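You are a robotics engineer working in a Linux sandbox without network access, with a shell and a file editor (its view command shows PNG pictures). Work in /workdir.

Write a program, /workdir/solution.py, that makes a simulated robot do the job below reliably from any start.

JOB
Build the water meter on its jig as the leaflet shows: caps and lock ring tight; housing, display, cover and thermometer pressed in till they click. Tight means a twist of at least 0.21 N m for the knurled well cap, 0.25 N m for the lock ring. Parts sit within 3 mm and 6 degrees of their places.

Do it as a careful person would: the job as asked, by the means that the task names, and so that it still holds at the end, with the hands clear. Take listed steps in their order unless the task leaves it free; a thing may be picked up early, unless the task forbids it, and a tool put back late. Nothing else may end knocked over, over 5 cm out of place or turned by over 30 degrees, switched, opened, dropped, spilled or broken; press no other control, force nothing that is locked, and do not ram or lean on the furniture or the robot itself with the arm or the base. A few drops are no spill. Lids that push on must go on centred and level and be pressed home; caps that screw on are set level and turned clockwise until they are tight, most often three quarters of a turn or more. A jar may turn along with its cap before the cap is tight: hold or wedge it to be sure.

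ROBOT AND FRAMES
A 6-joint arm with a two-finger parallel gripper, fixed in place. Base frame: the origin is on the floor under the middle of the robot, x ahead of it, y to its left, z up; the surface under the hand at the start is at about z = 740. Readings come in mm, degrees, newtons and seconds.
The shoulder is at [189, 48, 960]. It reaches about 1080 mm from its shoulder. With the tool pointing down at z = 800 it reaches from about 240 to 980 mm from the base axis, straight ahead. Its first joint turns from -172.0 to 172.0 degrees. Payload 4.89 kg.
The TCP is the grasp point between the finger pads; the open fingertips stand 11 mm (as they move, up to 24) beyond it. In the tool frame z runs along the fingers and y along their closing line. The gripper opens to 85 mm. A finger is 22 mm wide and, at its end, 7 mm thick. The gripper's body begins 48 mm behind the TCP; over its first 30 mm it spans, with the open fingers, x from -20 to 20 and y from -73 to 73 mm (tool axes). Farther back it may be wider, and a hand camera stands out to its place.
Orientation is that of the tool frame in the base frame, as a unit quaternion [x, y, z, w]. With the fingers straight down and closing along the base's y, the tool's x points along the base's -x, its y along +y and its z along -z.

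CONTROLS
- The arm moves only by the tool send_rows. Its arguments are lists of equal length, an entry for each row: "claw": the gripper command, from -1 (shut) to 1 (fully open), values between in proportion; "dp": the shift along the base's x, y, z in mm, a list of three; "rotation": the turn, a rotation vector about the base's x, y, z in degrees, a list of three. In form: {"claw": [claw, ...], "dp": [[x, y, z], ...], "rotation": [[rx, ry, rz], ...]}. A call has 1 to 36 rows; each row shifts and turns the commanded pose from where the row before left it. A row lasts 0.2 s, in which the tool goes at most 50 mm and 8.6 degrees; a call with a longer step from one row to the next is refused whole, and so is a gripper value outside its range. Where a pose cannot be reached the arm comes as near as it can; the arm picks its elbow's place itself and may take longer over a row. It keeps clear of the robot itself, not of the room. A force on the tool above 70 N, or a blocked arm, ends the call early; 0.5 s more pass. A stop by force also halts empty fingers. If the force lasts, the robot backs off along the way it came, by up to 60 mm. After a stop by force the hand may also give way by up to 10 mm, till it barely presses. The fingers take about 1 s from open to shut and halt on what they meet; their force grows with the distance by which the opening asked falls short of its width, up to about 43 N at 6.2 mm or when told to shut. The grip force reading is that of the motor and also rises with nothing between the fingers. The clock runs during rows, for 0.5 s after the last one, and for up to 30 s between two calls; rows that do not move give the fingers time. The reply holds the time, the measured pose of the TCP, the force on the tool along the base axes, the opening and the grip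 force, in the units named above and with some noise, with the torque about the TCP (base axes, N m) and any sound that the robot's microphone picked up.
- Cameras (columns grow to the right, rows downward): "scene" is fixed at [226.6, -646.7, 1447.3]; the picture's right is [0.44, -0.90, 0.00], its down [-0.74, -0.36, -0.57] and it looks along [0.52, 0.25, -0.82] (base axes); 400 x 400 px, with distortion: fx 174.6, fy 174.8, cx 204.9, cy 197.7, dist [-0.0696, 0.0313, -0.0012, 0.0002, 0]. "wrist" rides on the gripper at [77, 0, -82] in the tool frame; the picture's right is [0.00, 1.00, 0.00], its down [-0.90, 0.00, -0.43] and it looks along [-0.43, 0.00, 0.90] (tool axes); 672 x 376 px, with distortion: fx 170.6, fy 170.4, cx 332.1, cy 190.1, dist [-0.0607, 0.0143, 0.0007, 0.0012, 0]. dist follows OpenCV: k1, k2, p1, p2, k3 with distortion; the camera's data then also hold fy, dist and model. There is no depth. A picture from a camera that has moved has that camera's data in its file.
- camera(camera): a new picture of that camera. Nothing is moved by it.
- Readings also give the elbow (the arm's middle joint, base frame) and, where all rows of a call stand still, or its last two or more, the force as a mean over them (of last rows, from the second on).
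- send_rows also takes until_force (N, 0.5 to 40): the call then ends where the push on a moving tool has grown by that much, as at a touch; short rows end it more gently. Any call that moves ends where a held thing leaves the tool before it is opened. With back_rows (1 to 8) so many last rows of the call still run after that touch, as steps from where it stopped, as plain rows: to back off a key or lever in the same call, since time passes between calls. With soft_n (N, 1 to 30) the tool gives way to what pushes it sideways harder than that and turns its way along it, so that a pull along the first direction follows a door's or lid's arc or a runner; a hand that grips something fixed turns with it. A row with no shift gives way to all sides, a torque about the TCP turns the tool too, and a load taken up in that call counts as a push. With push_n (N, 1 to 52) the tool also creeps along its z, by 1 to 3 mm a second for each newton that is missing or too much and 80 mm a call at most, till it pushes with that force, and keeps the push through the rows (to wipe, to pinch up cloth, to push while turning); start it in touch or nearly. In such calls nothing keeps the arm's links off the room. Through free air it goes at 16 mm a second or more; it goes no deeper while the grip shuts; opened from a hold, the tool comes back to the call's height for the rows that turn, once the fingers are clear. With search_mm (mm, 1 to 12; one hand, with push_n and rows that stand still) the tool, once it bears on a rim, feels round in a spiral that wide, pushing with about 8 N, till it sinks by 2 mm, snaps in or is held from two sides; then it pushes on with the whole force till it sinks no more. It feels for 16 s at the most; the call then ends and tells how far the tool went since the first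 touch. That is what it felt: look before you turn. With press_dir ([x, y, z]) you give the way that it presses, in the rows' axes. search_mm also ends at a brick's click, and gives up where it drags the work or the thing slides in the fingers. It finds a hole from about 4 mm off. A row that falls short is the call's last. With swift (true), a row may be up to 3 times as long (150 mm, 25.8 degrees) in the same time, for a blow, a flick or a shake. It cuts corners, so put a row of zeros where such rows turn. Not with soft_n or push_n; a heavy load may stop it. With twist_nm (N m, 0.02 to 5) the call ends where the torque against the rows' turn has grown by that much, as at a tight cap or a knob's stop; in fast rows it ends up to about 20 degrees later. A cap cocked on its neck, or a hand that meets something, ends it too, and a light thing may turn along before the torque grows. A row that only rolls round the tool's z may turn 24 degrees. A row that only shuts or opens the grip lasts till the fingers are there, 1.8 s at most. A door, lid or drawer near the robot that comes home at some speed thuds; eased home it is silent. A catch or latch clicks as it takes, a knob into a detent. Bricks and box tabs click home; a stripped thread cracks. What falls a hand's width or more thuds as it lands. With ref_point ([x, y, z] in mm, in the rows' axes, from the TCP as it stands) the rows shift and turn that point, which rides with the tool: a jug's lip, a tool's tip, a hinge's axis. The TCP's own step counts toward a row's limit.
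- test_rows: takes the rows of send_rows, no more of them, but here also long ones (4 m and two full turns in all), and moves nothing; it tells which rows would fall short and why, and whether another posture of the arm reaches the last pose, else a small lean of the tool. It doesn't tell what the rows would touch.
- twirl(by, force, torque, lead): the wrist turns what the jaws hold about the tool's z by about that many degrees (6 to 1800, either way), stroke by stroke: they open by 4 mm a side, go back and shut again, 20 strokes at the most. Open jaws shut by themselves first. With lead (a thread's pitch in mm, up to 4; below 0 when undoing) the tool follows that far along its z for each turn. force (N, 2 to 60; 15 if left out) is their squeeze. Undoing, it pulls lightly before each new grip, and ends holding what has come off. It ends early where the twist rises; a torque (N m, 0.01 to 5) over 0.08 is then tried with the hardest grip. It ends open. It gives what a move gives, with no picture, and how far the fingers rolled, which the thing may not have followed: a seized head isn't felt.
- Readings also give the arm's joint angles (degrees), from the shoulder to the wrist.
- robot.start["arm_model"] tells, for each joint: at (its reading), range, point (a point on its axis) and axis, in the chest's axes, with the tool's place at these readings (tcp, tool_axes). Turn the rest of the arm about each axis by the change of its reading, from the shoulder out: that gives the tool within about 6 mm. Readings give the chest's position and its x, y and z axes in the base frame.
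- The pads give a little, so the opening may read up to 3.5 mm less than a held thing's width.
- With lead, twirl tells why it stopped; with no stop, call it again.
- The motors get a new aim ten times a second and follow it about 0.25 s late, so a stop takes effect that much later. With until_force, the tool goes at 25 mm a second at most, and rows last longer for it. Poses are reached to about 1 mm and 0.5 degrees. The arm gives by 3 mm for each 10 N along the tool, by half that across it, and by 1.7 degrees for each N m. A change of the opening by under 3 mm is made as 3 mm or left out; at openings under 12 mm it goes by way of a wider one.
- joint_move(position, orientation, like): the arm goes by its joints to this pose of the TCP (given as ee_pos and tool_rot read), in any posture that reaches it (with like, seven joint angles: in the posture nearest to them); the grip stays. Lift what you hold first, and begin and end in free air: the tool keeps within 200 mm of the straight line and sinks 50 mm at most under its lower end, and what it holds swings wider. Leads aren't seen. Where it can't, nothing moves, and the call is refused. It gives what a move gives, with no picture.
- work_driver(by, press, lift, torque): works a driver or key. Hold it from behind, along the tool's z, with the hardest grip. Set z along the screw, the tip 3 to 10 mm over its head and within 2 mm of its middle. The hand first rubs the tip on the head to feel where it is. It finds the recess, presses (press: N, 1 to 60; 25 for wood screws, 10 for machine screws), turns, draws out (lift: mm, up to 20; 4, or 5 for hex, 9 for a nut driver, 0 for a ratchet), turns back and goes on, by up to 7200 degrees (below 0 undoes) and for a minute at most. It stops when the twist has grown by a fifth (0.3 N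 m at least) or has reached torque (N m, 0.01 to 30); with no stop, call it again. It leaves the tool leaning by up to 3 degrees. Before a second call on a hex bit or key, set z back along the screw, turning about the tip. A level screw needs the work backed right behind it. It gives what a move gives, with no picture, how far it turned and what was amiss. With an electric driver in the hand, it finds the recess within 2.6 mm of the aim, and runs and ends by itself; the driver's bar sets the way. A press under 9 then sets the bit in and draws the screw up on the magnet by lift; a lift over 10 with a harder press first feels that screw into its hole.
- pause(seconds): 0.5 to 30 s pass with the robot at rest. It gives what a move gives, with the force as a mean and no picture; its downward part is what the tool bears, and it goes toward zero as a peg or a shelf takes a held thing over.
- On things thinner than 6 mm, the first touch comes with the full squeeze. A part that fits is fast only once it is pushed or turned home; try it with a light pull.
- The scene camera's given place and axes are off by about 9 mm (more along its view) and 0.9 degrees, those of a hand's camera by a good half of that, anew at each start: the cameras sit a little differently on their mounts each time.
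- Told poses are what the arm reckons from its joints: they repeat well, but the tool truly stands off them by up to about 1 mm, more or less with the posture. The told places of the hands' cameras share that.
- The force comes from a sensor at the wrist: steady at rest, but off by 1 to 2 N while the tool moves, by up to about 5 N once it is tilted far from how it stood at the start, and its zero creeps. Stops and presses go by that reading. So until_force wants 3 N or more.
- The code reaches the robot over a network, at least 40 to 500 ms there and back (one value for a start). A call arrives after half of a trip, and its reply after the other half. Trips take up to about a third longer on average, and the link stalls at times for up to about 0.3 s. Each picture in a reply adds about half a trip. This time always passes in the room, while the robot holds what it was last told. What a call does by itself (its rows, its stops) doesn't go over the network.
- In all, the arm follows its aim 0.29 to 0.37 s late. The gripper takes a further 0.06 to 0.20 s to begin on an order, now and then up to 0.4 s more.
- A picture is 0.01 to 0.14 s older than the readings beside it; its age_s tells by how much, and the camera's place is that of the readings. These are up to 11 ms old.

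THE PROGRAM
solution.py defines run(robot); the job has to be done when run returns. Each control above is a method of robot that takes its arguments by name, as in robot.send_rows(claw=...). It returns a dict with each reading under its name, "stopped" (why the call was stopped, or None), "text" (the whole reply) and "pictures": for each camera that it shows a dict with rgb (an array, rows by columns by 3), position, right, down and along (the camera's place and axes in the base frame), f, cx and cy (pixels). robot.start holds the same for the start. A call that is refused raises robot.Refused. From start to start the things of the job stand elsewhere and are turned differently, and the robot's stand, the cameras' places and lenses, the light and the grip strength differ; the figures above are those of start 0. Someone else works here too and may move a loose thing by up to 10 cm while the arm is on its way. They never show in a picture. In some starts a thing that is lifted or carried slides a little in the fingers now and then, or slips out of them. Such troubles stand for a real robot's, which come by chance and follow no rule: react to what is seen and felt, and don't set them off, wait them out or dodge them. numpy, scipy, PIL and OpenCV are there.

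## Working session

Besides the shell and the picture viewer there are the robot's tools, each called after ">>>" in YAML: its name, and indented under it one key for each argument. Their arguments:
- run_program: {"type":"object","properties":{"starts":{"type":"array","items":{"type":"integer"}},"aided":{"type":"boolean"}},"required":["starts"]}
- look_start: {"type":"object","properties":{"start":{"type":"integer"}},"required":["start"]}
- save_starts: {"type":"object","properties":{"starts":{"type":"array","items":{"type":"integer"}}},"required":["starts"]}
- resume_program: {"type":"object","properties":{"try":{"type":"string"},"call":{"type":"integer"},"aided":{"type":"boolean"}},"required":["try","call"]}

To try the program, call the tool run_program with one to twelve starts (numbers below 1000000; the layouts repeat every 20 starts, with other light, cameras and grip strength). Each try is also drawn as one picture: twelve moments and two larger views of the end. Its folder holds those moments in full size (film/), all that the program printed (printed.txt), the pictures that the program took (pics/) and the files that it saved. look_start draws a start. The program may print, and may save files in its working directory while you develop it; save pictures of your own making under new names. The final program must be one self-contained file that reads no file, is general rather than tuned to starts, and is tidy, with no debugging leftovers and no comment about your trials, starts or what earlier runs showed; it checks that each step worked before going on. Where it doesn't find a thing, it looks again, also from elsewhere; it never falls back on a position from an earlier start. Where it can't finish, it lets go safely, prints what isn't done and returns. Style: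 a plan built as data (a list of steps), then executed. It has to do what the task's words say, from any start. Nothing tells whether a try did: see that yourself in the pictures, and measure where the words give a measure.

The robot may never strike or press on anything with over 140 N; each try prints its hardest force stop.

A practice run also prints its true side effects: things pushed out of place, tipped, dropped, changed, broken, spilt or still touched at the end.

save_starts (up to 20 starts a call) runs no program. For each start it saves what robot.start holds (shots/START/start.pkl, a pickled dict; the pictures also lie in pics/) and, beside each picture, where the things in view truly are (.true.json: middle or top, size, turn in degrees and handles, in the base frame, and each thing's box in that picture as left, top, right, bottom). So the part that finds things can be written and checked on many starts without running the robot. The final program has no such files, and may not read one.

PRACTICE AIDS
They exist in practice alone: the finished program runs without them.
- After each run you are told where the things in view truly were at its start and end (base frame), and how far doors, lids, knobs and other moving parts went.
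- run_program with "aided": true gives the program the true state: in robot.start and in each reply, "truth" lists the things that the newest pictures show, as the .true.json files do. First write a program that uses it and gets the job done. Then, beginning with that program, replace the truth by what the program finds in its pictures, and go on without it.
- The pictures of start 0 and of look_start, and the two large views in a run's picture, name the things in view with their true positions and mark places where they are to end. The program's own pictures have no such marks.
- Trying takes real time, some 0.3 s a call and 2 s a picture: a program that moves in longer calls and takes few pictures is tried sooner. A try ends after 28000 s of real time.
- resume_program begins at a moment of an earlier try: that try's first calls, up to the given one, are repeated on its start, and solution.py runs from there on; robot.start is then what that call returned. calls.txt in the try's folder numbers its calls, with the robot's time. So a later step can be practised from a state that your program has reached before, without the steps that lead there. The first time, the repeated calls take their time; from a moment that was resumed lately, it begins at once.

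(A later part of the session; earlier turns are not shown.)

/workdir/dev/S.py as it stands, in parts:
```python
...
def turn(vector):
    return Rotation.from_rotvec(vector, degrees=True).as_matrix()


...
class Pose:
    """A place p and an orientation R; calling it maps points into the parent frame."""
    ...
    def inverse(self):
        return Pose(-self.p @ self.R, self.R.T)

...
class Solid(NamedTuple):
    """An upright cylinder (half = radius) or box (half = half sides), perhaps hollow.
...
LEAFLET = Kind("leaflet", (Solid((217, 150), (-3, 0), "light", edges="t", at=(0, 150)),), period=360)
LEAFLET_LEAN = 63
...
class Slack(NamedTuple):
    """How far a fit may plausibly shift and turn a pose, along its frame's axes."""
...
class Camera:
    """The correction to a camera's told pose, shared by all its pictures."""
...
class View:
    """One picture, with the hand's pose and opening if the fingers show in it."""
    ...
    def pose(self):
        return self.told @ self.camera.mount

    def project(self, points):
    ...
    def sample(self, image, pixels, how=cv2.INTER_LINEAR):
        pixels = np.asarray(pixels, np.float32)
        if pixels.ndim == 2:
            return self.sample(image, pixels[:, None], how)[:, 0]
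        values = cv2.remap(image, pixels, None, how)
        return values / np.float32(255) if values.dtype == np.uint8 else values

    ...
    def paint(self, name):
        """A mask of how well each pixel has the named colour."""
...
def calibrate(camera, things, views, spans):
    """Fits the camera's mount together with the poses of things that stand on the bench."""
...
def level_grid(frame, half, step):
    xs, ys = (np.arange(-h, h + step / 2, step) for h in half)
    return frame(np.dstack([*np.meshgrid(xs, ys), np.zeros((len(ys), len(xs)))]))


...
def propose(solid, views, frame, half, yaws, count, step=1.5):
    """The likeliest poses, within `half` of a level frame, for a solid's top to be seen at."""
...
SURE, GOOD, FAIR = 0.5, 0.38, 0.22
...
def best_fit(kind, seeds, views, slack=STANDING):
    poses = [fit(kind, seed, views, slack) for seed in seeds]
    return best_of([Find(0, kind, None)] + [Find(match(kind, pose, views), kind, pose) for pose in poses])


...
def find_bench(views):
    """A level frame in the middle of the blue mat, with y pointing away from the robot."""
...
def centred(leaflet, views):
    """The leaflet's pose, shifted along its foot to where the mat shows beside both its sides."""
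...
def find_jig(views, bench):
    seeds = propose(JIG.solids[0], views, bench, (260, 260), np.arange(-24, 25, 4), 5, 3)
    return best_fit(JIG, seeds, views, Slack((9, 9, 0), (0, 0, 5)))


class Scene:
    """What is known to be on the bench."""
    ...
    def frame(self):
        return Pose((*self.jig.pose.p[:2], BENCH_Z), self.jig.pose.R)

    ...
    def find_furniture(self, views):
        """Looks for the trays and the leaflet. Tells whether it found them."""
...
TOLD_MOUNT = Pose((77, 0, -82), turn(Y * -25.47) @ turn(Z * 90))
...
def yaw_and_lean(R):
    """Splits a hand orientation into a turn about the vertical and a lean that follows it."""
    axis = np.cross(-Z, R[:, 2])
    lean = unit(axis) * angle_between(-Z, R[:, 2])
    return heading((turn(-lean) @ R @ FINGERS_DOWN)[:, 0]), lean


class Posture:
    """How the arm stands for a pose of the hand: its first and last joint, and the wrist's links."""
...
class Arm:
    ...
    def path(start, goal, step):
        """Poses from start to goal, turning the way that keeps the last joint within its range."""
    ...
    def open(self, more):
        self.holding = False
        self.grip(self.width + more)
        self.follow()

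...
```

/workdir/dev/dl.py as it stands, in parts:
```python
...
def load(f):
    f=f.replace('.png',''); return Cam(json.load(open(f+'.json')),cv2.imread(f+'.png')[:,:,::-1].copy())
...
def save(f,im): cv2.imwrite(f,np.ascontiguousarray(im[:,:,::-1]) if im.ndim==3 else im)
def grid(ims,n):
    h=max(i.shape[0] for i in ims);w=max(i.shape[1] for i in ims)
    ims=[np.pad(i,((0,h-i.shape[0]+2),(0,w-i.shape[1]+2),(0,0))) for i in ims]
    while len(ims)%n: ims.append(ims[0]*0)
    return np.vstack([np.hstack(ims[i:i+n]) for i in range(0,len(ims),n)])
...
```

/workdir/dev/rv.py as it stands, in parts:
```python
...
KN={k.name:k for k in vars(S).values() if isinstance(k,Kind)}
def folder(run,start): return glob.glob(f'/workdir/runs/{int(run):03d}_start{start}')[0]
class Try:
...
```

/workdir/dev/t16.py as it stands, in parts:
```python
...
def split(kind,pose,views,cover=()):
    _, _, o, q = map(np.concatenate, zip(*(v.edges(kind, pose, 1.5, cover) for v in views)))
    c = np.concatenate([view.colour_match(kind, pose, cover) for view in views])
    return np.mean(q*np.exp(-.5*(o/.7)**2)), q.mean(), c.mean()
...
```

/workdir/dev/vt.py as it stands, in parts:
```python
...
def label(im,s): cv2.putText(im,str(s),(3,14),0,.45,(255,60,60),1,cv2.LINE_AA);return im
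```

```bash
cd /workdir/dev; timeout 560 python3 mock.py 22 304 bearings; tail -75 /tmp/mock/x_start304/trace.txt | cut -c1-200
```

```text
['22', '304', 'bearings'] 106 s 
 search_bench
  #82 t44 23r [-377.6 -163.7  108. ] F [0 0 0] Tz 0.7 w 85.0 q 103 
  #83 pic
  #84 t45 7r [-197.6 -163.7  108. ] F [0 0 0] Tz 0.7 w 85.0 q 90 
  #85 pic
  #86 t46 8r [ -17.6 -163.7  108. ] F [0 0 0] Tz 0.7 w 85.0 q 73 
  #87 pic
  #88 t47 7r [ 162.4 -163.7  108. ] F [0 0 0] Tz 0.7 w 85.0 q 54 
  #89 pic
  #90 t48 7r [ 342.4 -163.7  108. ] F [0 0 0] Tz 0.7 w 85.0 q 37 
  #91 pic
  #92 t49 19r [367.6  16.3 108. ] F [0 0 0] Tz 0.7 w 85.0 q -97 
  #93 pic
  #94 t50 7r [197.6  16.3 108. ] F [0 0 0] Tz 0.7 w 85.0 q -85 
  #95 pic
  #96 t51 7r [ 17.6  16.3 108. ] F [0 0 0] Tz 0.7 w 85.0 q -71 
  #97 pic
  #98 t52 7r [-162.4   16.3  108. ] F [0 0 0] Tz 0.7 w 85.0 q -57 
  #99 pic
  #100 t53 7r [-342.4   16.3  108. ] F [0 0 0] Tz 0.7 w 85.0 q -45 
  #101 pic
  search
   look_round
    #102 t54 2r [-342.4   16.3  111.3] F [0 0 0] Tz 0.7 w 85.0 q -45 
    #103 t55 24r [145.2 202.   79.4] F [0 0 0] Tz 0.7 w 85.0 q 69 
    #104 pic
    #105 t56 15r [105.1 200.1  77.2] F [0 0 0] Tz 0.7 w 85.0 q -7 
    #106 pic
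    #107 t57 15r [ 65.  202.   77.2] F [0 0 0] Tz 0.7 w 85.0 q -81 
    #108 pic
   assign>0.50
   look_round
    #109 t58 2r [ 65.  202.   82.7] F [0 0 0] Tz 0.7 w 85.0 q -81 
    #110 t59 26r [-298.5  -13.8  215.2] F [0 0 0] Tz 0.7 w 85.0 q 101 
    #111 pic
    #112 t60 15r [-387.9   93.3  203.3] F [0 0 0] Tz 0.7 w 85.0 q 29 
    #113 pic
    #114 t61 15r [-426.2   64.   219.4] F [0 0 0] Tz 0.7 w 85.0 q -47 
    #115 pic
   assign>0.50
   look_round
    #116 t62 28r [116.3 197.   82.6] F [0 0 0] Tz 0.7 w 85.0 q 70 
    #117 t63 2r [116.3 197.   76.9] F [0 0 0] Tz 0.7 w 85.0 q 70 
    #118 pic
    #119 t64 15r [ 76.2 195.   77.2] F [0 0 0] Tz 0.7 w 85.0 q -5 
    #120 pic
    #121 t65 15r [ 36.1 197.   77.2] F [0 0 0] Tz 0.7 w 85.0 q -79 
    #122 pic
   assign>0.50
   assign>0.38
       <knurled well cap 0.04 [-404.4   28.    32.9] y-8 t158.4>
  assign>0.22
jig [ 667.6 -406.4  740. ] -135.03496296965793 mount [-0.9  0.5 -8.7] [ 0.  -0.1  0.1] leaflet [-420.4   47.6    0. ] y2 t63.0
part mesh strainer [ 440.3 -200.9   11.5] y-157 t90.0
part non-return cartridge [-252.3   30.1    4. ] y0 t0.0
part knurled well cap [-394.   -12.5    4. ] y0 t0.0
part knurled well cap None
part measuring chamber [-190.4  -72.     4. ] y0 t0.0
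part impeller [-213.1  -12.1    4. ] y0 t0.0
part bowl seal [-385.6 -169.3   10. ] y0 t0.0
part drive magnet [ 279.7 -187.2    4. ] y0 t0.0
part sealing bell [-279.4 -126.8    4. ] y0 t0.0
part lock ring [-315.2  -30.6    4. ] y0 t0.0
part shield ring [209.8 -37.7   4. ] y0 t0.0
part head housing [290.9 -10.7   4. ] y2 t0.0
part lithium cell [ 376.6 -192.7    4. ] y0 t0.0
part lithium cell [ 134.4 -152.7   -0. ] y0 t0.0
part meter circuit board [ 385.3 -132.6   14. ] y2 t0.0
part display block [ 126.2 -101.7   -0. ] y100 t0.0
part plug-in thermometer [ 298.6 -128.4   10.1] y-12 t86.9
part head cover [380.9  -7.6   4. ] y2 t0.0
part thermometer holder [ 221.6 -162.4    4. ] y0 t0.0
stand_clear
 #123 t66 2r [ 36.1 197.   89.4] F [0 0 0] Tz 0.7 w 85.0 q -79 
 #124 t67 16r [   0. -200.  260.] F [0 0 0] Tz 0.7 w 85.0 q 1 
```

```bash
cd /workdir/dev; python3 - <<'E'
import glob,json,numpy as np,cv2
from S import *
import dl
np.set_printoptions(precision=1,suppress=True)
fs=sorted(glob.glob('../runs/022_start304/pics/*_wrist.png'))
for f in fs[-12:]:
    j=json.load(open(f[:-3]+'json'))
    h=Pose(j['position'],Rotation.from_matrix(np.array([j['right'],j['down'],j['along']]).T).as_matrix())@TOLD_MOUNT.inverse
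    P=Posture(h); print(f[-13:],h.p,np.round(yaw_and_lean(h.R)[0]),yaw_and_lean(h.R)[1],round(P.stretch),round(P.swing),round(P.roll))
dl.save('a.png',dl.grid([cv2.imread(f)[:,:,::-1].copy() for f in fs[-4:]],2))
E
```

```text
098_wrist.png [818.6 -23.6 847.6] -115.0 [-0.1 -0.3  0. ] 659 -12 103
100_wrist.png [ 691.2 -151.   847.8] -115.0 [-0.2  0.1  0. ] 551 -25 90
102_wrist.png [ 563.6 -278.6  848.1] -115.0 [-0.2  0.1  0. ] 478 -42 73
104_wrist.png [ 436.7 -405.1  848.4] -115.0 [ 0.3  0.3 -0. ] 458 -61 54
106_wrist.png [ 309.2 -532.4  848.2] -115.0 [-0.1 -0.1  0. ] 490 -78 37
109_wrist.png [ 419.3 -678.   848. ] 25.0 [-0.1 -0.   0. ] 668 -72 97
111_wrist.png [ 539.4 -557.2  847.7] 25.0 [-0.1 -0.   0. ] 636 -60 85
113_wrist.png [ 666.5 -430.2  848. ] 25.0 [-0.  -0.4  0. ] 643 -46 71
115_wrist.png [ 793.5 -302.6  847.7] 25.0 [-0.1 -0.2  0. ] 693 -32 57
117_wrist.png [ 920.8 -175.9  847.6] 25.0 [-0.  -0.2  0. ] 778 -20 45
121_wrist.png [ 708.6 -647.3  825.7] -114.0 [-28.1  10.5   0. ] 768 -46 64
123_wrist.png [ 733.7 -626.   810.5] -45.0 [-21.9 -20.5   0. ] 701 -52 6
```

```bash
cd /workdir/dev; cat src/c_vision.py
```

```text
# ---------------------------------------------------------------- pictures

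# Colour names as ranges of hue (degrees), saturation and brightness.
PAINTS = {
    "brass": ((15, 60), (0.2, 1), (0.1, 1)), "orange": ((0, 28), (0.55, 1), (0.25, 1)),
    "red": ((-25, 12), (0.3, 1), (0.2, 1)), "yellow": ((35, 68), (0.45, 1), (0.25, 1)),
    "green": ((105, 165), (0.3, 1), (0.15, 1)), "blue": ((215, 242), (0.42, 1), (0.1, 1)),
    "purple": ((250, 332), (0.2, 1), (0.05, 1)), "pale": ((0, 360), (0, 0.3), (0.38, 1)),
    "light": ((0, 360), (0, 0.25), (0.4, 1)), "grey": ((0, 360), (0, 0.33), (0.12, 1)),
    "steel": ((0, 360), (0, 0.33), (0.12, 1)), "dark": ((0, 360), (0, 1), (0, 0.4)),
    "mat": ((190, 230), (0.27, 1), (0.15, 1)),
}


class Slack(NamedTuple):
    """How far a fit may plausibly shift and turn a pose, along its frame's axes."""
    shift: tuple
    turn: tuple
    axes: np.ndarray = np.eye(3)


STANDING = Slack((5, 5, 0), (0, 0, 10))
LOOSE = Slack((5, 5, 3), (15, 15, 15))


class Camera:
    """The correction to a camera's told pose, shared by all its pictures."""

    def __init__(self):
        self.mount = Pose()


class View:
    """One picture, with the hand's pose and opening if the fingers show in it."""

    def __init__(self, picture, camera, hand=None, width=85):
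        axes = np.array([picture["right"], picture["down"], picture["along"]], float).T
        self.told = Pose(picture["position"], Rotation.from_matrix(axes).as_matrix())
        self.focal = np.array([picture["f"], picture.get("fy", picture["f"])])
        self.centre = np.array([picture["cx"], picture["cy"]])
        self.dist = picture.get("dist", np.zeros(5))
        self.camera, self.hand, self.width = camera, hand, width
        self.rgb = cv2.GaussianBlur(np.asarray(picture["rgb"], np.float32) / 255, (0, 0), 0.6)
        self.paints = {}

    @property
    def pose(self):
        return self.told @ self.camera.mount

    def project(self, points):
        q = self.pose.inverse(points)
        xy = q[..., :2] / np.maximum(q[..., 2:], 1e-3)
        x, y = xy[..., 0], xy[..., 1]
        r2 = x * x + y * y
        k1, k2, p1, p2, k3 = self.dist
        radial = 1 + r2 * (k1 + r2 * (k2 + r2 * k3))
        bent = np.stack([x * radial + 2 * p1 * x * y + p2 * (r2 + 2 * x * x),
                         y * radial + 2 * p2 * x * y + p1 * (r2 + 2 * y * y)], -1)
        return np.where(r2[..., None] < 6, bent * self.focal + self.centre, -99)

    def sample(self, image, pixels, how=cv2.INTER_LINEAR):
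        pixels = np.asarray(pixels, np.float32)
        if pixels.ndim == 2:
            return self.sample(image, pixels[:, None], how)[:, 0]
        values = cv2.remap(image, pixels, None, how)
        return values / np.float32(255) if values.dtype == np.uint8 else values

    @cached_property
    def clear(self):
        """A mask of where the picture shows the room: not on the hand, nor along the border."""
        mask = np.zeros(self.rgb.shape[:2], np.uint8)
        mask[3:-3, 3:-3] = 255
        for solid in hand_solids(self.width)[:-2] if self.hand else ():
            pixels = self.project(self.hand(skin((solid,), 4)[0]))
            if (pixels[:, 0] > -99).any():
                hull = cv2.convexHull(pixels[pixels[:, 0] > -99].astype(np.int32))
                cv2.fillPoly(mask, [hull], 0)
                cv2.polylines(mask, [hull], True, 0, 6)
        return mask

    @cached_property
    def grain(self):
        """The usual difference between neighbouring pixels."""
        return 0.004 + np.median(np.linalg.norm(np.diff(self.rgb[:200], axis=1), axis=2))

    def shows(self, points):
        return self.sample(self.clear, self.project(points)) > 0.99

    def paint(self, name):
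        """A mask of how well each pixel has the named colour."""
        if name not in self.paints:
            hue, saturation, value = cv2.split(cv2.cvtColor(self.rgb, cv2.COLOR_RGB2HSV))
            hues, saturations, values = PAINTS[name]
            misses = [(np.abs(wrap(hue - np.mean(hues))) - (hues[1] - hues[0]) / 2) / 10,
                      (saturations[0] - saturation) / 0.1, (saturation - saturations[1]) / 0.1,
                      (values[0] - value) / 0.1, (value - values[1]) / 0.1]
            self.paints[name] = np.uint8(255 * np.clip(1 - np.max(misses, 0), 0, 1))
        return self.paints[name]

    def edges(self, kind, pose, span, cover=()):
        """Looks up to `span` pixels to both sides of the model's edges for the picture's.

        Gives the edge points, each one's movement in the picture per mm, the offset of the edge
        found, and how distinct that is. `cover` lists (solids, pose) that may be in front.
        """
        points, ways = outline(kind.solids, pose.inverse(self.pose.p), kind.spacing)
        points, ways = pose(points), ways @ pose.R.T
        seen = self.shows(points) if len(points) else np.zeros(0, bool)
        for solids, place in cover:
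            seen &= ~hidden(solids, place.inverse(points), place.inverse(self.pose.p))
        points, ways = points[seen], ways[seen]
        if not len(points):
            return points, points, np.zeros(0), np.zeros(0)
        pixels = self.project(points)
        slopes = self.project(points[:, None] + 0.1 * np.eye(3)) - pixels[:, None]
        along = unit(np.einsum("nk,nkj->nj", ways, slopes))
        across = along[:, ::-1] * (-1, 1)
        stops = np.arange(-span - 1, span + 1.01, 0.5)
        lines = pixels[:, None] + stops[:, None] * across[:, None]
        left, middle, right = (self.sample(self.rgb, lines + s * along[:, None], cv2.INTER_CUBIC)
                               for s in (-1, 0, 1))
        profile = (left + 2 * middle + right) / 4
        rise = np.linalg.norm(profile[:, 2:] - profile[:, :-2], axis=2)
        drift = np.linalg.norm(right - left, axis=2)[:, 2:-2] / 2
        before, peak, after = rise[:, :-2], rise[:, 1:-1], rise[:, 2:]
        offsets = stops[2:-2] + 0.25 * (before - after) / np.minimum(before - 2 * peak + after, -1e-9)
        quality = np.maximum(peak ** 2 - drift ** 2, 0) / (peak ** 2 + drift ** 2 + (2.5 * self.grain) ** 2)
        quality *= (peak >= before) & (peak >= after)
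        merit = quality * peak ** 0.3 * np.exp(-0.5 * (stops[2:-2] / span) ** 2)
        best = np.arange(len(points)), merit.argmax(1)
        return (points, 10 * np.einsum("nkj,nj->nk", slopes, across),
                np.clip(offsets[best], -span - 1, span + 1), quality[best])

    def colour_match(self, kind, pose, cover=()):
        """For the model's painted points in sight, how well the picture has their colour."""
        points, normals, paints = skin(kind.solids, max(2, round(kind.radius / 6)))
        eye = pose.inverse(self.pose.p)
        facing = (unit(eye - points) * normals).sum(1)
        seen = (paints != "") & (facing > 0.25) & ~hidden(kind.solids, points + 0.2 * normals, eye)
        seen &= (paints != "steel") | (normals @ pose.R[2] > 0.5)       # steel flanks mirror the ground
        points = pose(points)
        seen &= self.shows(points)
        for solids, place in cover:
            seen &= ~hidden(solids, place.inverse(points), place.inverse(self.pose.p))
        return np.concatenate([self.sample(self.paint(name), self.project(points[seen & (paints == name)]))
                               for name in set(paints[seen])] + [np.zeros(0)])


# ---------------------------------------------------------------- fitting models

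def robust_solve(jacobian, offsets, quality, sigma, drift, softness):
    """The step that best meets the offsets, given a prior that `drift` is within `sigma`."""
    prior = 1 / np.maximum(sigma, 1e-4) ** 2
    step = np.zeros(len(prior))
    for _ in range(5):
        weight = 3 * quality / (1 + ((offsets - jacobian @ step) / softness) ** 2)
        step = np.linalg.solve((jacobian.T * weight) @ jacobian + np.diag(prior),
                               jacobian.T @ (weight * offsets) - prior * drift)
    return step


def twist_rows(points, slopes, about, axes):
    return np.c_[slopes @ axes, np.radians(np.cross(points - about, slopes)) @ axes]


def fit(kind, pose, views, slack, spans=(3, 2, 1.5, 1), cover=()):
    """Moves a pose until the model's edges lie on those of the pictures."""
    drift = np.zeros(6)
    for span in spans:
        points, slopes, offsets, quality = map(
            np.concatenate, zip(*(view.edges(kind, pose, span, cover) for view in views)))
        middle = pose(Z * kind.height / 2)
        step = robust_solve(twist_rows(points, slopes, middle, slack.axes), offsets, quality,
                            np.r_[slack.shift, slack.turn], drift, span / 3)
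        pose = pose.turned(slack.axes @ step[3:], middle) + slack.axes @ step[:3]
        drift += step
    return pose


def agreement(kind, pose, views, cover=()):
    """For each edge point, how well (0 to 1) the pictures bear out this pose by edges and colours.

    All count for less if the edges of one direction are missing, as on a mere stripe of its colour.
    """
    _, slopes, offsets, quality = map(np.concatenate, zip(*(v.edges(kind, pose, 1.5, cover) for v in views)))
    colours = np.concatenate([view.colour_match(kind, pose, cover) for view in views])
    if len(offsets) < 10 or len(colours) < 3:
        return np.zeros(1)
    marks = quality * np.exp(-0.5 * (offsets / 0.7) ** 2) + 1e-6
    facing = (unit(slopes) @ COMPASS.T) ** 4
    weakest = np.min((marks @ facing + 3 * marks.mean()) / (facing.sum(0) + 3))
    return marks * colours.mean() * min(1, 1.25 * weakest / marks.mean())


def match(kind, pose, views, cover=()):
    return agreement(kind, pose, views, cover).mean()


def calibrate(camera, things, views, spans):
    """Fits the camera's mount together with the poses of things that stand on the bench."""
    sigma = np.r_[8, 8, 8, 0.8, 0.8, 0.8, np.tile((9, 9, 0, 0, 0, 9), len(things))]
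    drift = np.r_[camera.mount.p, turn_of(camera.mount.R), np.zeros(6 * len(things))]
    for span in spans:
        rows = []
        for (k, thing), view in product(enumerate(things), views):
            points, slopes, offsets, quality = view.edges(thing.kind, thing.pose, span)
            jacobian = np.zeros((len(points), len(sigma)))
            jacobian[:, :6] = -twist_rows(points, slopes, view.pose.p, view.pose.R)
            jacobian[:, 6 * k + 6:6 * k + 12] = twist_rows(points, slopes, thing.pose.p, np.eye(3))
            rows.append((jacobian, offsets, quality))
        step = robust_solve(*map(np.concatenate, zip(*rows)), sigma, drift, span / 3)
        drift += step
        camera.mount = camera.mount @ Pose(step[:3], turn(step[3:6]))
        for thing, change in zip(things, step[6:].reshape(-1, 6)):
            thing.pose = thing.pose.turned(change[3:], thing.pose.p) + change[:3]


def level_grid(frame, half, step):
    xs, ys = (np.arange(-h, h + step / 2, step) for h in half)
    return frame(np.dstack([*np.meshgrid(xs, ys), np.zeros((len(ys), len(xs)))]))


def face_kernels(solid, yaw, step):
    """Correlation kernels for a solid's top: its rim's directions (doubled angles) and its face."""
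    reach = int(np.linalg.norm(solid.half) / step) + 2
    xy = level_grid(Pose(yaw=-yaw), (reach * step,) * 2, step)[..., :2]
    face = inside(solid.half, xy) & ~(inside(solid.hole, xy) if solid.hole else False)
    rim = np.zeros(face.shape, complex)
    for half in filter(None, (solid.half, solid.hole if "h" in solid.edges else ())):
        points, normals = (a @ turn(Z * yaw).T for a in loop(half, step / 2))
        columns, rows = np.round(points[:, :2] / step + reach).astype(int).T
        np.add.at(rim, (rows, columns), (normals[:, 0] + 1j * normals[:, 1]) ** 2)
    rim /= np.abs(rim).sum()
    return [k.astype(np.float32) for k in (rim.real, rim.imag, face / face.sum())]


def propose(solid, views, frame, half, yaws, count, step=1.5):
    """The likeliest poses, within `half` of a level frame, for a solid's top to be seen at."""
    grid = level_grid(frame + Z * solid.z[1], half, step)
    grid = grid[:len(grid) // 6 * 6, :grid.shape[1] // 6 * 6]
    layers, total = np.zeros((3, *grid.shape[:2]), np.float32), 1e-9
    coarse = cv2.resize(grid, None, fx=1 / 6, fy=1 / 6)
    for view in views:
        pixels, to_eye = view.project(coarse), view.pose.p - coarse
        weight = (100 * unit(to_eye)[..., 2] / np.linalg.norm(to_eye, axis=2)) ** 3
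        weight *= cv2.erode(1.0 * (pixels[..., 0] != -99), np.ones((3, 3)))
        pixels, weight = (cv2.resize(a.astype(np.float32), None, fx=6, fy=6) for a in (pixels, weight))
        weight *= cv2.erode(view.sample(view.clear, pixels), np.ones((3, 3)))
        flat = view.sample(view.rgb, pixels)
        gx, gy = (cv2.Sobel(flat, cv2.CV_32F, *d) / 8 for d in ((1, 0), (0, 1)))
        xx, yy, xy = (cv2.transform(a, np.ones((1, 3))) for a in (gx * gx, gy * gy, gx * gy))
        power = xx + yy + float(2 * view.grain) ** 2
        layers += weight * np.array([(xx - yy) / power, 2 * xy / power, view.sample(view.paint(solid.top), pixels)])
        total += weight
    layers /= total
    best, best_yaw = np.zeros((2, *grid.shape[:2]), np.float32)
    for yaw in yaws:
        a, b, colour = (cv2.filter2D(layer, -1, kernel, borderType=cv2.BORDER_CONSTANT)
                        for layer, kernel in zip(layers, face_kernels(solid, yaw, step)))
        score = colour * (0.2 + a + b)
        best_yaw[score > best] = yaw
        best = np.maximum(best, score)
    peaks = np.argwhere((best == maximum_filter(best, 7)) & (best > 0.05))
    peaks = peaks[np.argsort(-best[tuple(peaks.T)])[:count]]
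    return [Pose(grid[i, j] - Z * solid.z[1], yaw=frame.yaw + best_yaw[i, j]) for i, j in peaks]
```

```bash
cd /workdir/dev; cat src/b_models.py; cat vt.py | head -60
```

```text
# ---------------------------------------------------------------- the things

class Hold(NamedTuple):
    """Where the pads can take a part: how high over its foot, and how wide it is there.

    They close along the part's y, unless `turn` turns the hand away from that.
    """
    level: float
    width: float
    turn: tuple = (0, 0, 0)


ALONG_X, ENDWISE = (0, 0, -90), (90, 0, 0)
ON_SIDE, ON_END, UPSIDE_DOWN = (0, 90, 0), (90, 0, 0), (180, 0, 0)


@dataclass(frozen=True)
class Kind:
    """A kind of thing: its solids (origin under its middle), the first being its telltale top."""
    name: str
    solids: tuple
    holds: tuple = ()           # the best first
    period: int = 0             # turn after which its shape is the same; 0 for a round thing
    marks: tuple = ()           # spots on its top that its print leaves brighter than their opposites
    slots: float = 0            # the height of dark slots round its wall, if they alone tell its ends apart
    stand: Solid = None         # what its tray has for it to stand on
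    topples: tuple = (ON_SIDE, UPSIDE_DOWN)     # turns into the other ways in which it can rest
    stands: bool = True         # whether it stays upright on its foot

    @cached_property
    def height(self):
        return max(s.z[1] for s in self.solids)

    @cached_property
    def radius(self):
        return max(np.linalg.norm(s.half) + np.linalg.norm(s.at) for s in self.solids)

    @cached_property
    def filled(self):
        """Its solids without their holes, and without those that only stand for vanes or pins."""
        return [solid._replace(hole=()) for solid in self.solids if solid.edges]

    @cached_property
    def core(self):
        """Points a little under its surface."""
        points, normals, _ = skin(self.solids, 3)
        points = points - 2 * normals
        return points[distance(self.solids, points) < 0.1]

    @cached_property
    def bulk(self):
        """Its painted solids, but for the small ones."""
        sizes = {s: np.prod(s.half * 2) ** (1 / len(s.half)) * (s.z[1] - s.z[0]) for s in self.solids if s.side}
        return [solid for solid, size in sizes.items() if size > 0.35 * max(sizes.values())]

    @cached_property
    def spacing(self):
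        """The distance between the points at which its edges are looked for."""
        return max(1.5, self.radius / 25)

    @cached_property
    def extent(self):
        """About how many of these points a picture shows if nothing is in the way."""
        return len(outline(self.solids, np.array([40, 70, 120]), self.spacing)[0])

    @cached_property
    def yaws(self):
        """The turns in which to look for it."""
        return np.arange(0, self.period or 1, 5)

    @cached_property
    def end_for_end(self):
        return Pose(Z * self.height, turn(UPSIDE_DOWN))

    def points(self, step=1.2):
        return skin(self.solids, step)[0]

    def reversals(self, pose):
        """The pose turned end for end, if the part can stand on its head and then looks different."""
        return [pose @ self.end_for_end] if UPSIDE_DOWN in self.topples and not self.slots else []

    def resting(self, topple):
        """Its pose on level ground after that turn, with its middle over the origin."""
        pose = Pose(R=turn(topple))
        return pose - (*pose(Z * self.height / 2)[:2], pose(self.points())[:, 2].min())


def both(solid):
    return solid, solid._replace(at=tuple(-np.array(solid.at)))


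JIG = Kind("meter body jig", (
    Solid((104.3, 49.5), (0, 13.8), "light", edges="t"),
    Solid((24.3,), (14, 62.3), "brass", "brass", "th", (21,)), Solid((21,), (14, 34), edges=""),
    *both(Solid((11,), (40, 52), edges="h", hole=(8.3,), at=(56, 0))),
    Solid((7.9,), (40, 56.2), edges="th", hole=(3.8,), at=(81, 0)),
    *both(Solid((4.7, 19.7), (14, 44.3), edges="t", at=(33, 0))),
    *both(Solid((13, 13), (14, 42), "brass", "brass", "", at=(56, 0))),
    *both(Solid((35, 12), (18, 40), "brass", edges="", at=(68, 0))),
), period=360)
WHITE_TRAY = Kind("head parts tray", (
    Solid((135, 130), (0, 11), edges="t", hole=(132, 127)),
    Solid((132, 127), (0, 4), "light", edges="")), period=180)
DARK_TRAY = Kind("wet parts tray", (
    Solid((135, 130), (0, 11), edges="t", hole=(132, 127)),
    Solid((132, 127), (0, 4), "dark", edges="")), period=180)
HOLDER = Kind("thermometer holder", (Solid((7,), (0, 13), "grey", "grey", hole=(3.5,)),), topples=())
LEAFLET = Kind("leaflet", (Solid((217, 150), (-3, 0), "light", edges="t", at=(0, 150)),), period=360)
LEAFLET_LEAN = 63

STRAINER = Kind("mesh strainer", (Solid((7.5,), (0, 37.5), "pale", "steel"),),
                (Hold(32, 14.7), Hold(25, 14.7), Hold(15, 14.7), Hold(19, 37.5, ENDWISE)), topples=(ON_SIDE,))
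CARTRIDGE = Kind("non-return cartridge", (
    Solid((7.4,), (26.5, 37.7), "blue", "blue"), Solid((7.4,), (0, 26.5), "", "grey", "bs"),
    Solid((7.7,), (9.2, 11.8), "", "dark", "tb")), STRAINER.holds)
CAP = Kind("knurled well cap", (
    Solid((15.1,), (0, 22.4), "brass", "brass"), Solid((15,), (0, 1), edges="u", hole=(12.85,))),
    (Hold(12, 30.6), Hold(17, 30.6), Hold(11.2, 22.4, ENDWISE), Hold(4, 30.6)))
CHAMBER = Kind("measuring chamber", (Solid((19.4,), (0, 38), "light", "grey", "tbshu", (16.3,)),),
               (Hold(34.5, 38.4), Hold(22, 38.4), Hold(19, 38, ENDWISE)), slots=11)
IMPELLER = Kind("impeller", (
    Solid((5.9,), (0, 44.3), "orange", "orange", "ts"), Solid((3.5,), (44.3, 53.5), "orange", "orange", "ts"),
    Solid((15,), (0, 20), edges="")), (Hold(39, 12), Hold(34, 12)), topples=((0, 105, 0),))
SEAL = Kind("bowl seal", (Solid((24.9,), (0, 5), "green", "green", hole=(20,)),), (Hold(5, 49.6),),
            stand=Solid((24,), (-10, 0)), topples=())
MAGNET = Kind("drive magnet", (Solid((9,), (0, 9), "dark", "dark", "tbshu", (4.6,)),),
              (Hold(5.5, 17.2), Hold(4.5, 17.2)), topples=(ON_SIDE,))
BELL = Kind("sealing bell", (
    Solid((13.3,), (12.5, 30.5), "grey", "grey", "tbs"), Solid((22,), (5, 12.5), "grey", "grey", "ts"),
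    Solid((25,), (0, 5), "grey", "grey")),
    (Hold(19, 26.9), Hold(25, 26.9), Hold(2.5, 50)), topples=((0, 111, 0), UPSIDE_DOWN))
LOCK_RING = Kind("lock ring", (
    Solid((29.3,), (0, 24), "brass", "brass", hole=(22.5,)), Solid((29,), (0, 1), edges="u", hole=(26,))),
    (Hold(14, 58.4), Hold(20, 58.4), Hold(12, 24, ENDWISE)))
SHIELD = Kind("shield ring", (Solid((16.7,), (0, 12.3), "grey", "grey", "tbshu", (14.5,)),),
              (Hold(6, 33.4), Hold(10, 33.4)), topples=(ON_SIDE,))
HOUSING = Kind("head housing", (
    Solid((29, 39), (0, 16.2), "blue", "blue", hole=(26.5, 36.5)),
    Solid((26.5, 36.5), (0, 4), edges="h", hole=(17.5,)),
    *both(Solid((9.6,), (4, 15.5), "blue", edges="th", hole=(7.75,), at=(0, 27.5))),
    *both(Solid((3.3,), (4, 31), "", "blue", "s", at=(21.5, 0))),
    *both(Solid((1.8,), (31, 38), edges="", at=(21.5, 0)))),
    (Hold(6, 58, ALONG_X), Hold(12, 58, ALONG_X), Hold(12, 78)), 180, topples=(ON_SIDE, ON_END, (151, 0, 0)))
CELL = Kind("lithium cell", (
    Solid((7.15,), (21.8, 23.2), "purple", "purple", "t", (2.6,)), Solid((7.15,), (16.1, 21.8), "", "grey", "bs"),
    Solid((7.15,), (1, 16.1), "", "purple", "bs"), Solid((2.6,), (0, 25), edges="")),
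    (Hold(18.5, 14.3), Hold(21.5, 14.3), Hold(15, 14.3), Hold(9, 14.3), Hold(12, 24.5, ENDWISE)))
BOARD = Kind("meter circuit board", (
    Solid((25.4, 34), (0, 2), "red", "red", "t"),
    Solid((16, 8.7), (2, 11), "dark", "dark", hole=(13.5, 5.9))),
    (Hold(8.5, 16.8),), 180, stand=Solid((25, 34), (-14, 0)), topples=())
DISPLAY = Kind("display block", (
    Solid((22, 15), (9, 17), "pale", "grey"), Solid((13, 5.5), (0, 9), "", "dark", "b"),
    Solid((18.8, 11), (17, 17.01), edges="t")),
    (Hold(10, 29.9), Hold(14, 29.9), Hold(13, 44, ALONG_X), Hold(10, 44, ALONG_X), Hold(2, 11)),
    180, ((4.4, -1), (4.4, 0), (4.4, 1), (-9.7, 1.3)), topples=((37, 0, 0), ON_END, UPSIDE_DOWN))
COVER = Kind("head cover", (
    Solid((29, 39), (38, 40), "dark", "dark", "thu", (19.7, 12.8)), Solid((19.7, 12.8), (38.5, 39.5), edges=""),
    Solid((29, 39), (0, 38), "", "dark", "bs", (26.5, 36.5))),
    (Hold(18, 58, ALONG_X), Hold(29, 58, ALONG_X), Hold(24, 78)),
    180, ((-12, 26), (-6, 26), (0, 26), (6, 26), (12, 26)), topples=(ON_SIDE, ON_END, UPSIDE_DOWN))
THERMOMETER = Kind("plug-in thermometer", (
    Solid((7,), (18.8, 37.5), "yellow", "yellow"), Solid((7,), (16, 18.8), "", "dark", "bs"),
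    Solid((7,), (12.5, 16), "", "yellow", "bs"), Solid((2.7,), (0, 12.5), "", "grey", "s")),
    (Hold(28, 14), Hold(32, 14), Hold(23, 14), Hold(17, 14), Hold(5, 5.4), Hold(18.75, 37.5, ENDWISE)),
    stands=False)


def tip_depth(width):
    """How far the fingertips stand beyond the TCP; the linkage swings them out as they shut."""
    return 24.5 - 57 + np.sqrt(57 ** 2 - (width / 2 - 5.5) ** 2)


def hand_solids(width):
    """The gripper and its camera in the tool frame, whose z runs along the fingers."""
    tip, gap = tip_depth(width), width / 2
    return (*both(Solid((11, 3.5), (tip - 38, tip), at=(0, gap + 3.5))),
            *both(Solid((11, 7), (tip - 38, tip - 17), at=(0, gap + 7))),
            *both(Solid((19, 15), (tip - 75, tip - 38), at=(0, gap + 14))),
            Solid((20, gap + 31), (-80, -48)),
            Solid((47,), (-230, -70)),
            Solid((25, 50), (-112, -68), at=(77, 0)))


@lru_cache(maxsize=None)
def hand_points(width):
    solids = hand_solids(width)
    tips = [(x, side * (width / 2 + y), tip_depth(width)) for x, side, y in product((-11, 11), (-1, 1), (0, 7))]
    return np.vstack([tips, skin(solids[:2], 2.5)[0], skin(solids[2:], 6)[0]])

import S, dl, numpy as np, cv2, pickle
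from S import *
np.set_printoptions(precision=2,suppress=True,linewidth=170)
MOUNT=Pose((77,0,-82),Rotation.from_matrix(np.array([[0,1,0],[-.9028,0,-.43],[-.43,0,.9028]]).T).as_matrix())
def mkviews(L,cam):
    out=[]
    for e in L:
        v=View(e['pic'],cam,None,e['r']['width']); v.hand=v.told@MOUNT.inverse; v.tag=e['tag']; v.raw=e['pic']['rgb']; out.append(v)
    return out
def crop(v,P,size,res,things=(),up=(.7,-.7,.3),raw=True):
    P=np.array(P,float);d=unit(P-v.pose.p);u=unit(np.cross(d,up));w=np.cross(d,u)
    a,b=np.meshgrid(np.arange(-size/2,size/2,res),np.arange(-size/2,size/2,res))
    im=np.uint8(255*v.sample(v.raw if hasattr(v,'raw') else (v.rgb*255).astype(np.uint8),v.project(P+a[...,None]*u+b[...,None]*w),cv2.INTER_CUBIC)+.5)
    for kind,pose in things:
        pts=pose(outline(kind.solids,pose.inverse(v.pose.p),1.5)[0]);r=pts-v.pose.p;q=v.pose.p+r*(((P-v.pose.p)@d)/(r@d))[:,None]-P
        for x,y in zip((q@u+size/2)/res,(q@w+size/2)/res):
            if 0<=x<im.shape[1]-1 and 0<=y<im.shape[0]-1: im[int(y+.5),int(x+.5)]=(0,255,0) if kind.solids[0].top!='green' else (255,0,255)
    return im
def label(im,s): cv2.putText(im,str(s),(3,14),0,.45,(255,60,60),1,cv2.LINE_AA);return im
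```

```bash
cd /workdir/dev; cat > raw.py <<'E'
"""pictures of an untraced try"""
from vt import *
import glob,json,os
def folder(run,start): return glob.glob(f'/workdir/runs/{int(run):03d}_start{start}')[0]
def pic(f):
    p=json.load(open(f[:-3]+'json')); p['rgb']=cv2.imread(f)[:,:,::-1].copy(); return p
def files(run,start): return sorted(glob.glob(folder(run,start)+'/pics/*_wrist.png'),key=lambda f:int(os.path.basename(f).split('_')[0]))
def mk(f,cam,width=85):
    p=pic(f); v=View(p,cam,None,width); v.hand=v.told@TOLD_MOUNT.inverse; v.raw=p['rgb']; v.n=int(os.path.basename(f).split('_')[0]); return v
def survey(run,start,furniture=True):
    fs=files(run,start); cam=Camera()
    bench=find_bench([View(pic(fs[0].replace('wrist','scene')),Camera()),View(pic(fs[0]),cam)]); sc=Scene(bench)
    for k in range(1,6):
        jig=find_jig([mk(fs[k],cam)],bench)
        if jig.score>GOOD: break
    sc.jig.pose=jig.pose; views=[mk(f,cam) for f in fs[k+1:k+14]]
    calibrate(cam,[sc.jig],views,(8,6,5,4,4,3,3,2,2,1.5,1))
    sc.over=mk(fs[k],cam)
    if furniture:
        sc.find_furniture(views); calibrate(cam,[sc.jig,*sc.trays],views,(2,1.5,1,1))
    return sc,cam,views,fs
E
cat > t60.py <<'E'
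from raw import *
import sys
for start in sys.argv[2:]:
    run=sys.argv[1]
    sc,cam,views,fs=survey(run,start,False)
    seeds=propose(Solid((LEAFLET.solids[0].half[0],20),(0,0),"light"),views,sc.frame@Pose((0,130,0)),(450,80),np.arange(-10,11,1),3,3)
    seeds=[s@Pose((0,-20,0),turn(X*LEAFLET_LEAN)) for s in seeds]
    out=[]
    for s in seeds:
        f=best_fit(LEAFLET,[s],views,Slack((20,9,0),(0,0,3))); q=sc.frame.inverse@f.pose; c=sc.frame.inverse@centred(f.pose,views)
        out.append(f'{(sc.frame.inverse@s).p[:2].round()}->{q.p[:2].round()} y{q.yaw:.0f} s{f.score:.3f} c{c.p[0]:.0f}')
    print(start,'jig in bench',sc.bench.inverse(sc.jig.pose.p)[:2].round(),' | '.join(out))
E
python3 t60.py 22 300 301 302 303 304 305 306 307 308 309 310 311
```

```text
300 jig in bench [-14. -68.] [-123.  117.]->[-120.  118.] y0 s0.185 c-128 | [-123.  171.]->[-123.  172.] y0 s0.207 c-127 | [102.  96.]->[98. 96.] y-11 s0.055 c-139
301 jig in bench [ 19. -62.] [ 96. 132.]->[ 97. 132.] y-1 s0.154 c101 | [ 51. 132.]->[ 51. 132.] y-1 s0.077 c101 | [236. 129.]->[236. 130.] y-1 s0.129 c101
302 jig in bench [  5. -68.] [-89. 138.]->[-92. 140.] y-6 s0.121 c-98 | [207.  42.]->[206.  43.] y0 s0.040 c360 | [180.  96.]->[181.  97.] y-10 s0.124 c-102
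303 jig in bench [ 27. -47.] [ 15. 171.]->[ 17. 167.] y1 s0.264 c16 | [ 42. 171.]->[ 45. 168.] y0 s0.136 c15 | [ 15. 159.]->[ 15. 162.] y-1 s0.129 c9
304 jig in bench [ 13. -18.] [ 69. 102.]->[ 72. 101.] y1 s0.120 c77 | [78. 63.]->[79. 61.] y2 s0.159 c-420 | [ 21. 102.]->[ 19. 100.] y1 s0.093 c77
305 jig in bench [ -9. -67.] [-105.  150.]->[-105.  150.] y2 s0.182 c-105 | [-45. 150.]->[-43. 151.] y2 s0.055 c-106 | [ 29. 144.]->[ 29. 144.] y-2 s0.134 c-114
306 jig in bench [  5. -61.] [-61. 129.]->[-63. 131.] y-4 s0.132 c-69 | [-19. 126.]->[-22. 128.] y-4 s0.125 c-69 | [114.  96.]->[113.  98.] y-11 s0.050 c-83
307 jig in bench [ -3. -62.] [-71. 105.]->[-73. 106.] y2 s0.214 c-73 | [-12. 108.]->[-11. 108.] y2 s0.094 c-73 | [-215.   99.]->[-216.  102.] y2 s0.286 c-73
308 jig in bench [  6. -47.] [ 73. 126.]->[ 74. 127.] y-5 s0.253 c69 | [100. 123.]->[102. 124.] y-5 s0.109 c69 | [133. 120.]->[135. 121.] y-5 s0.115 c69
309 jig in bench [-15. -69.] [ 21. 156.]->[ 25. 159.] y-1 s0.199 c16 | [ 48. 171.]->[ 49. 167.] y-0 s0.123 c20 | [ 81. 171.]->[ 82. 166.] y1 s0.126 c22
310 jig in bench [  5. -62.] [ 41. 129.]->[ 44. 129.] y-3 s0.341 c31 | [ 56. 129.]->[ 58. 128.] y-3 s0.116 c31 | [160. 117.]->[160. 118.] y-6 s0.128 c21
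311 jig in bench [ 12. -76.] [-35. 156.]->[-35. 158.] y3 s0.264 c-35 | [ 22. 159.]->[ 24. 161.] y3 s0.167 c-35 | [207.  42.]->[207.  40.] y-1 s0.035 c360
```

```bash
cd /workdir/dev; cat > t61.py <<'E'
from raw import *
import sys
ims=[]; store={}
for start in sys.argv[2:]:
    run=sys.argv[1]
    sc,cam,views,fs=survey(run,start,False)
    grid=level_grid(sc.frame@Pose((0,110,0)),(480,130),2)
    num=sum(v.sample(v.paint('mat')&v.clear,v.project(grid)) for v in views); den=sum(v.sample(v.clear,v.project(grid)) for v in views)
    rgb=sum(v.sample(v.rgb,v.project(grid))*v.sample(v.clear,v.project(grid))[...,None] for v in views)/(den[...,None]+1e-3)
    m=num/(den+.1)
    ims+= [label(np.uint8(255*rgb[::-1].clip(0,1)).copy(),start),np.uint8(255*np.dstack([m]*3)[::-1])]
dl.save('a.png',dl.grid(ims,2))
E
python3 t61.py 22 300 302 303 304 305 306 309
```

```text
(no output)
```

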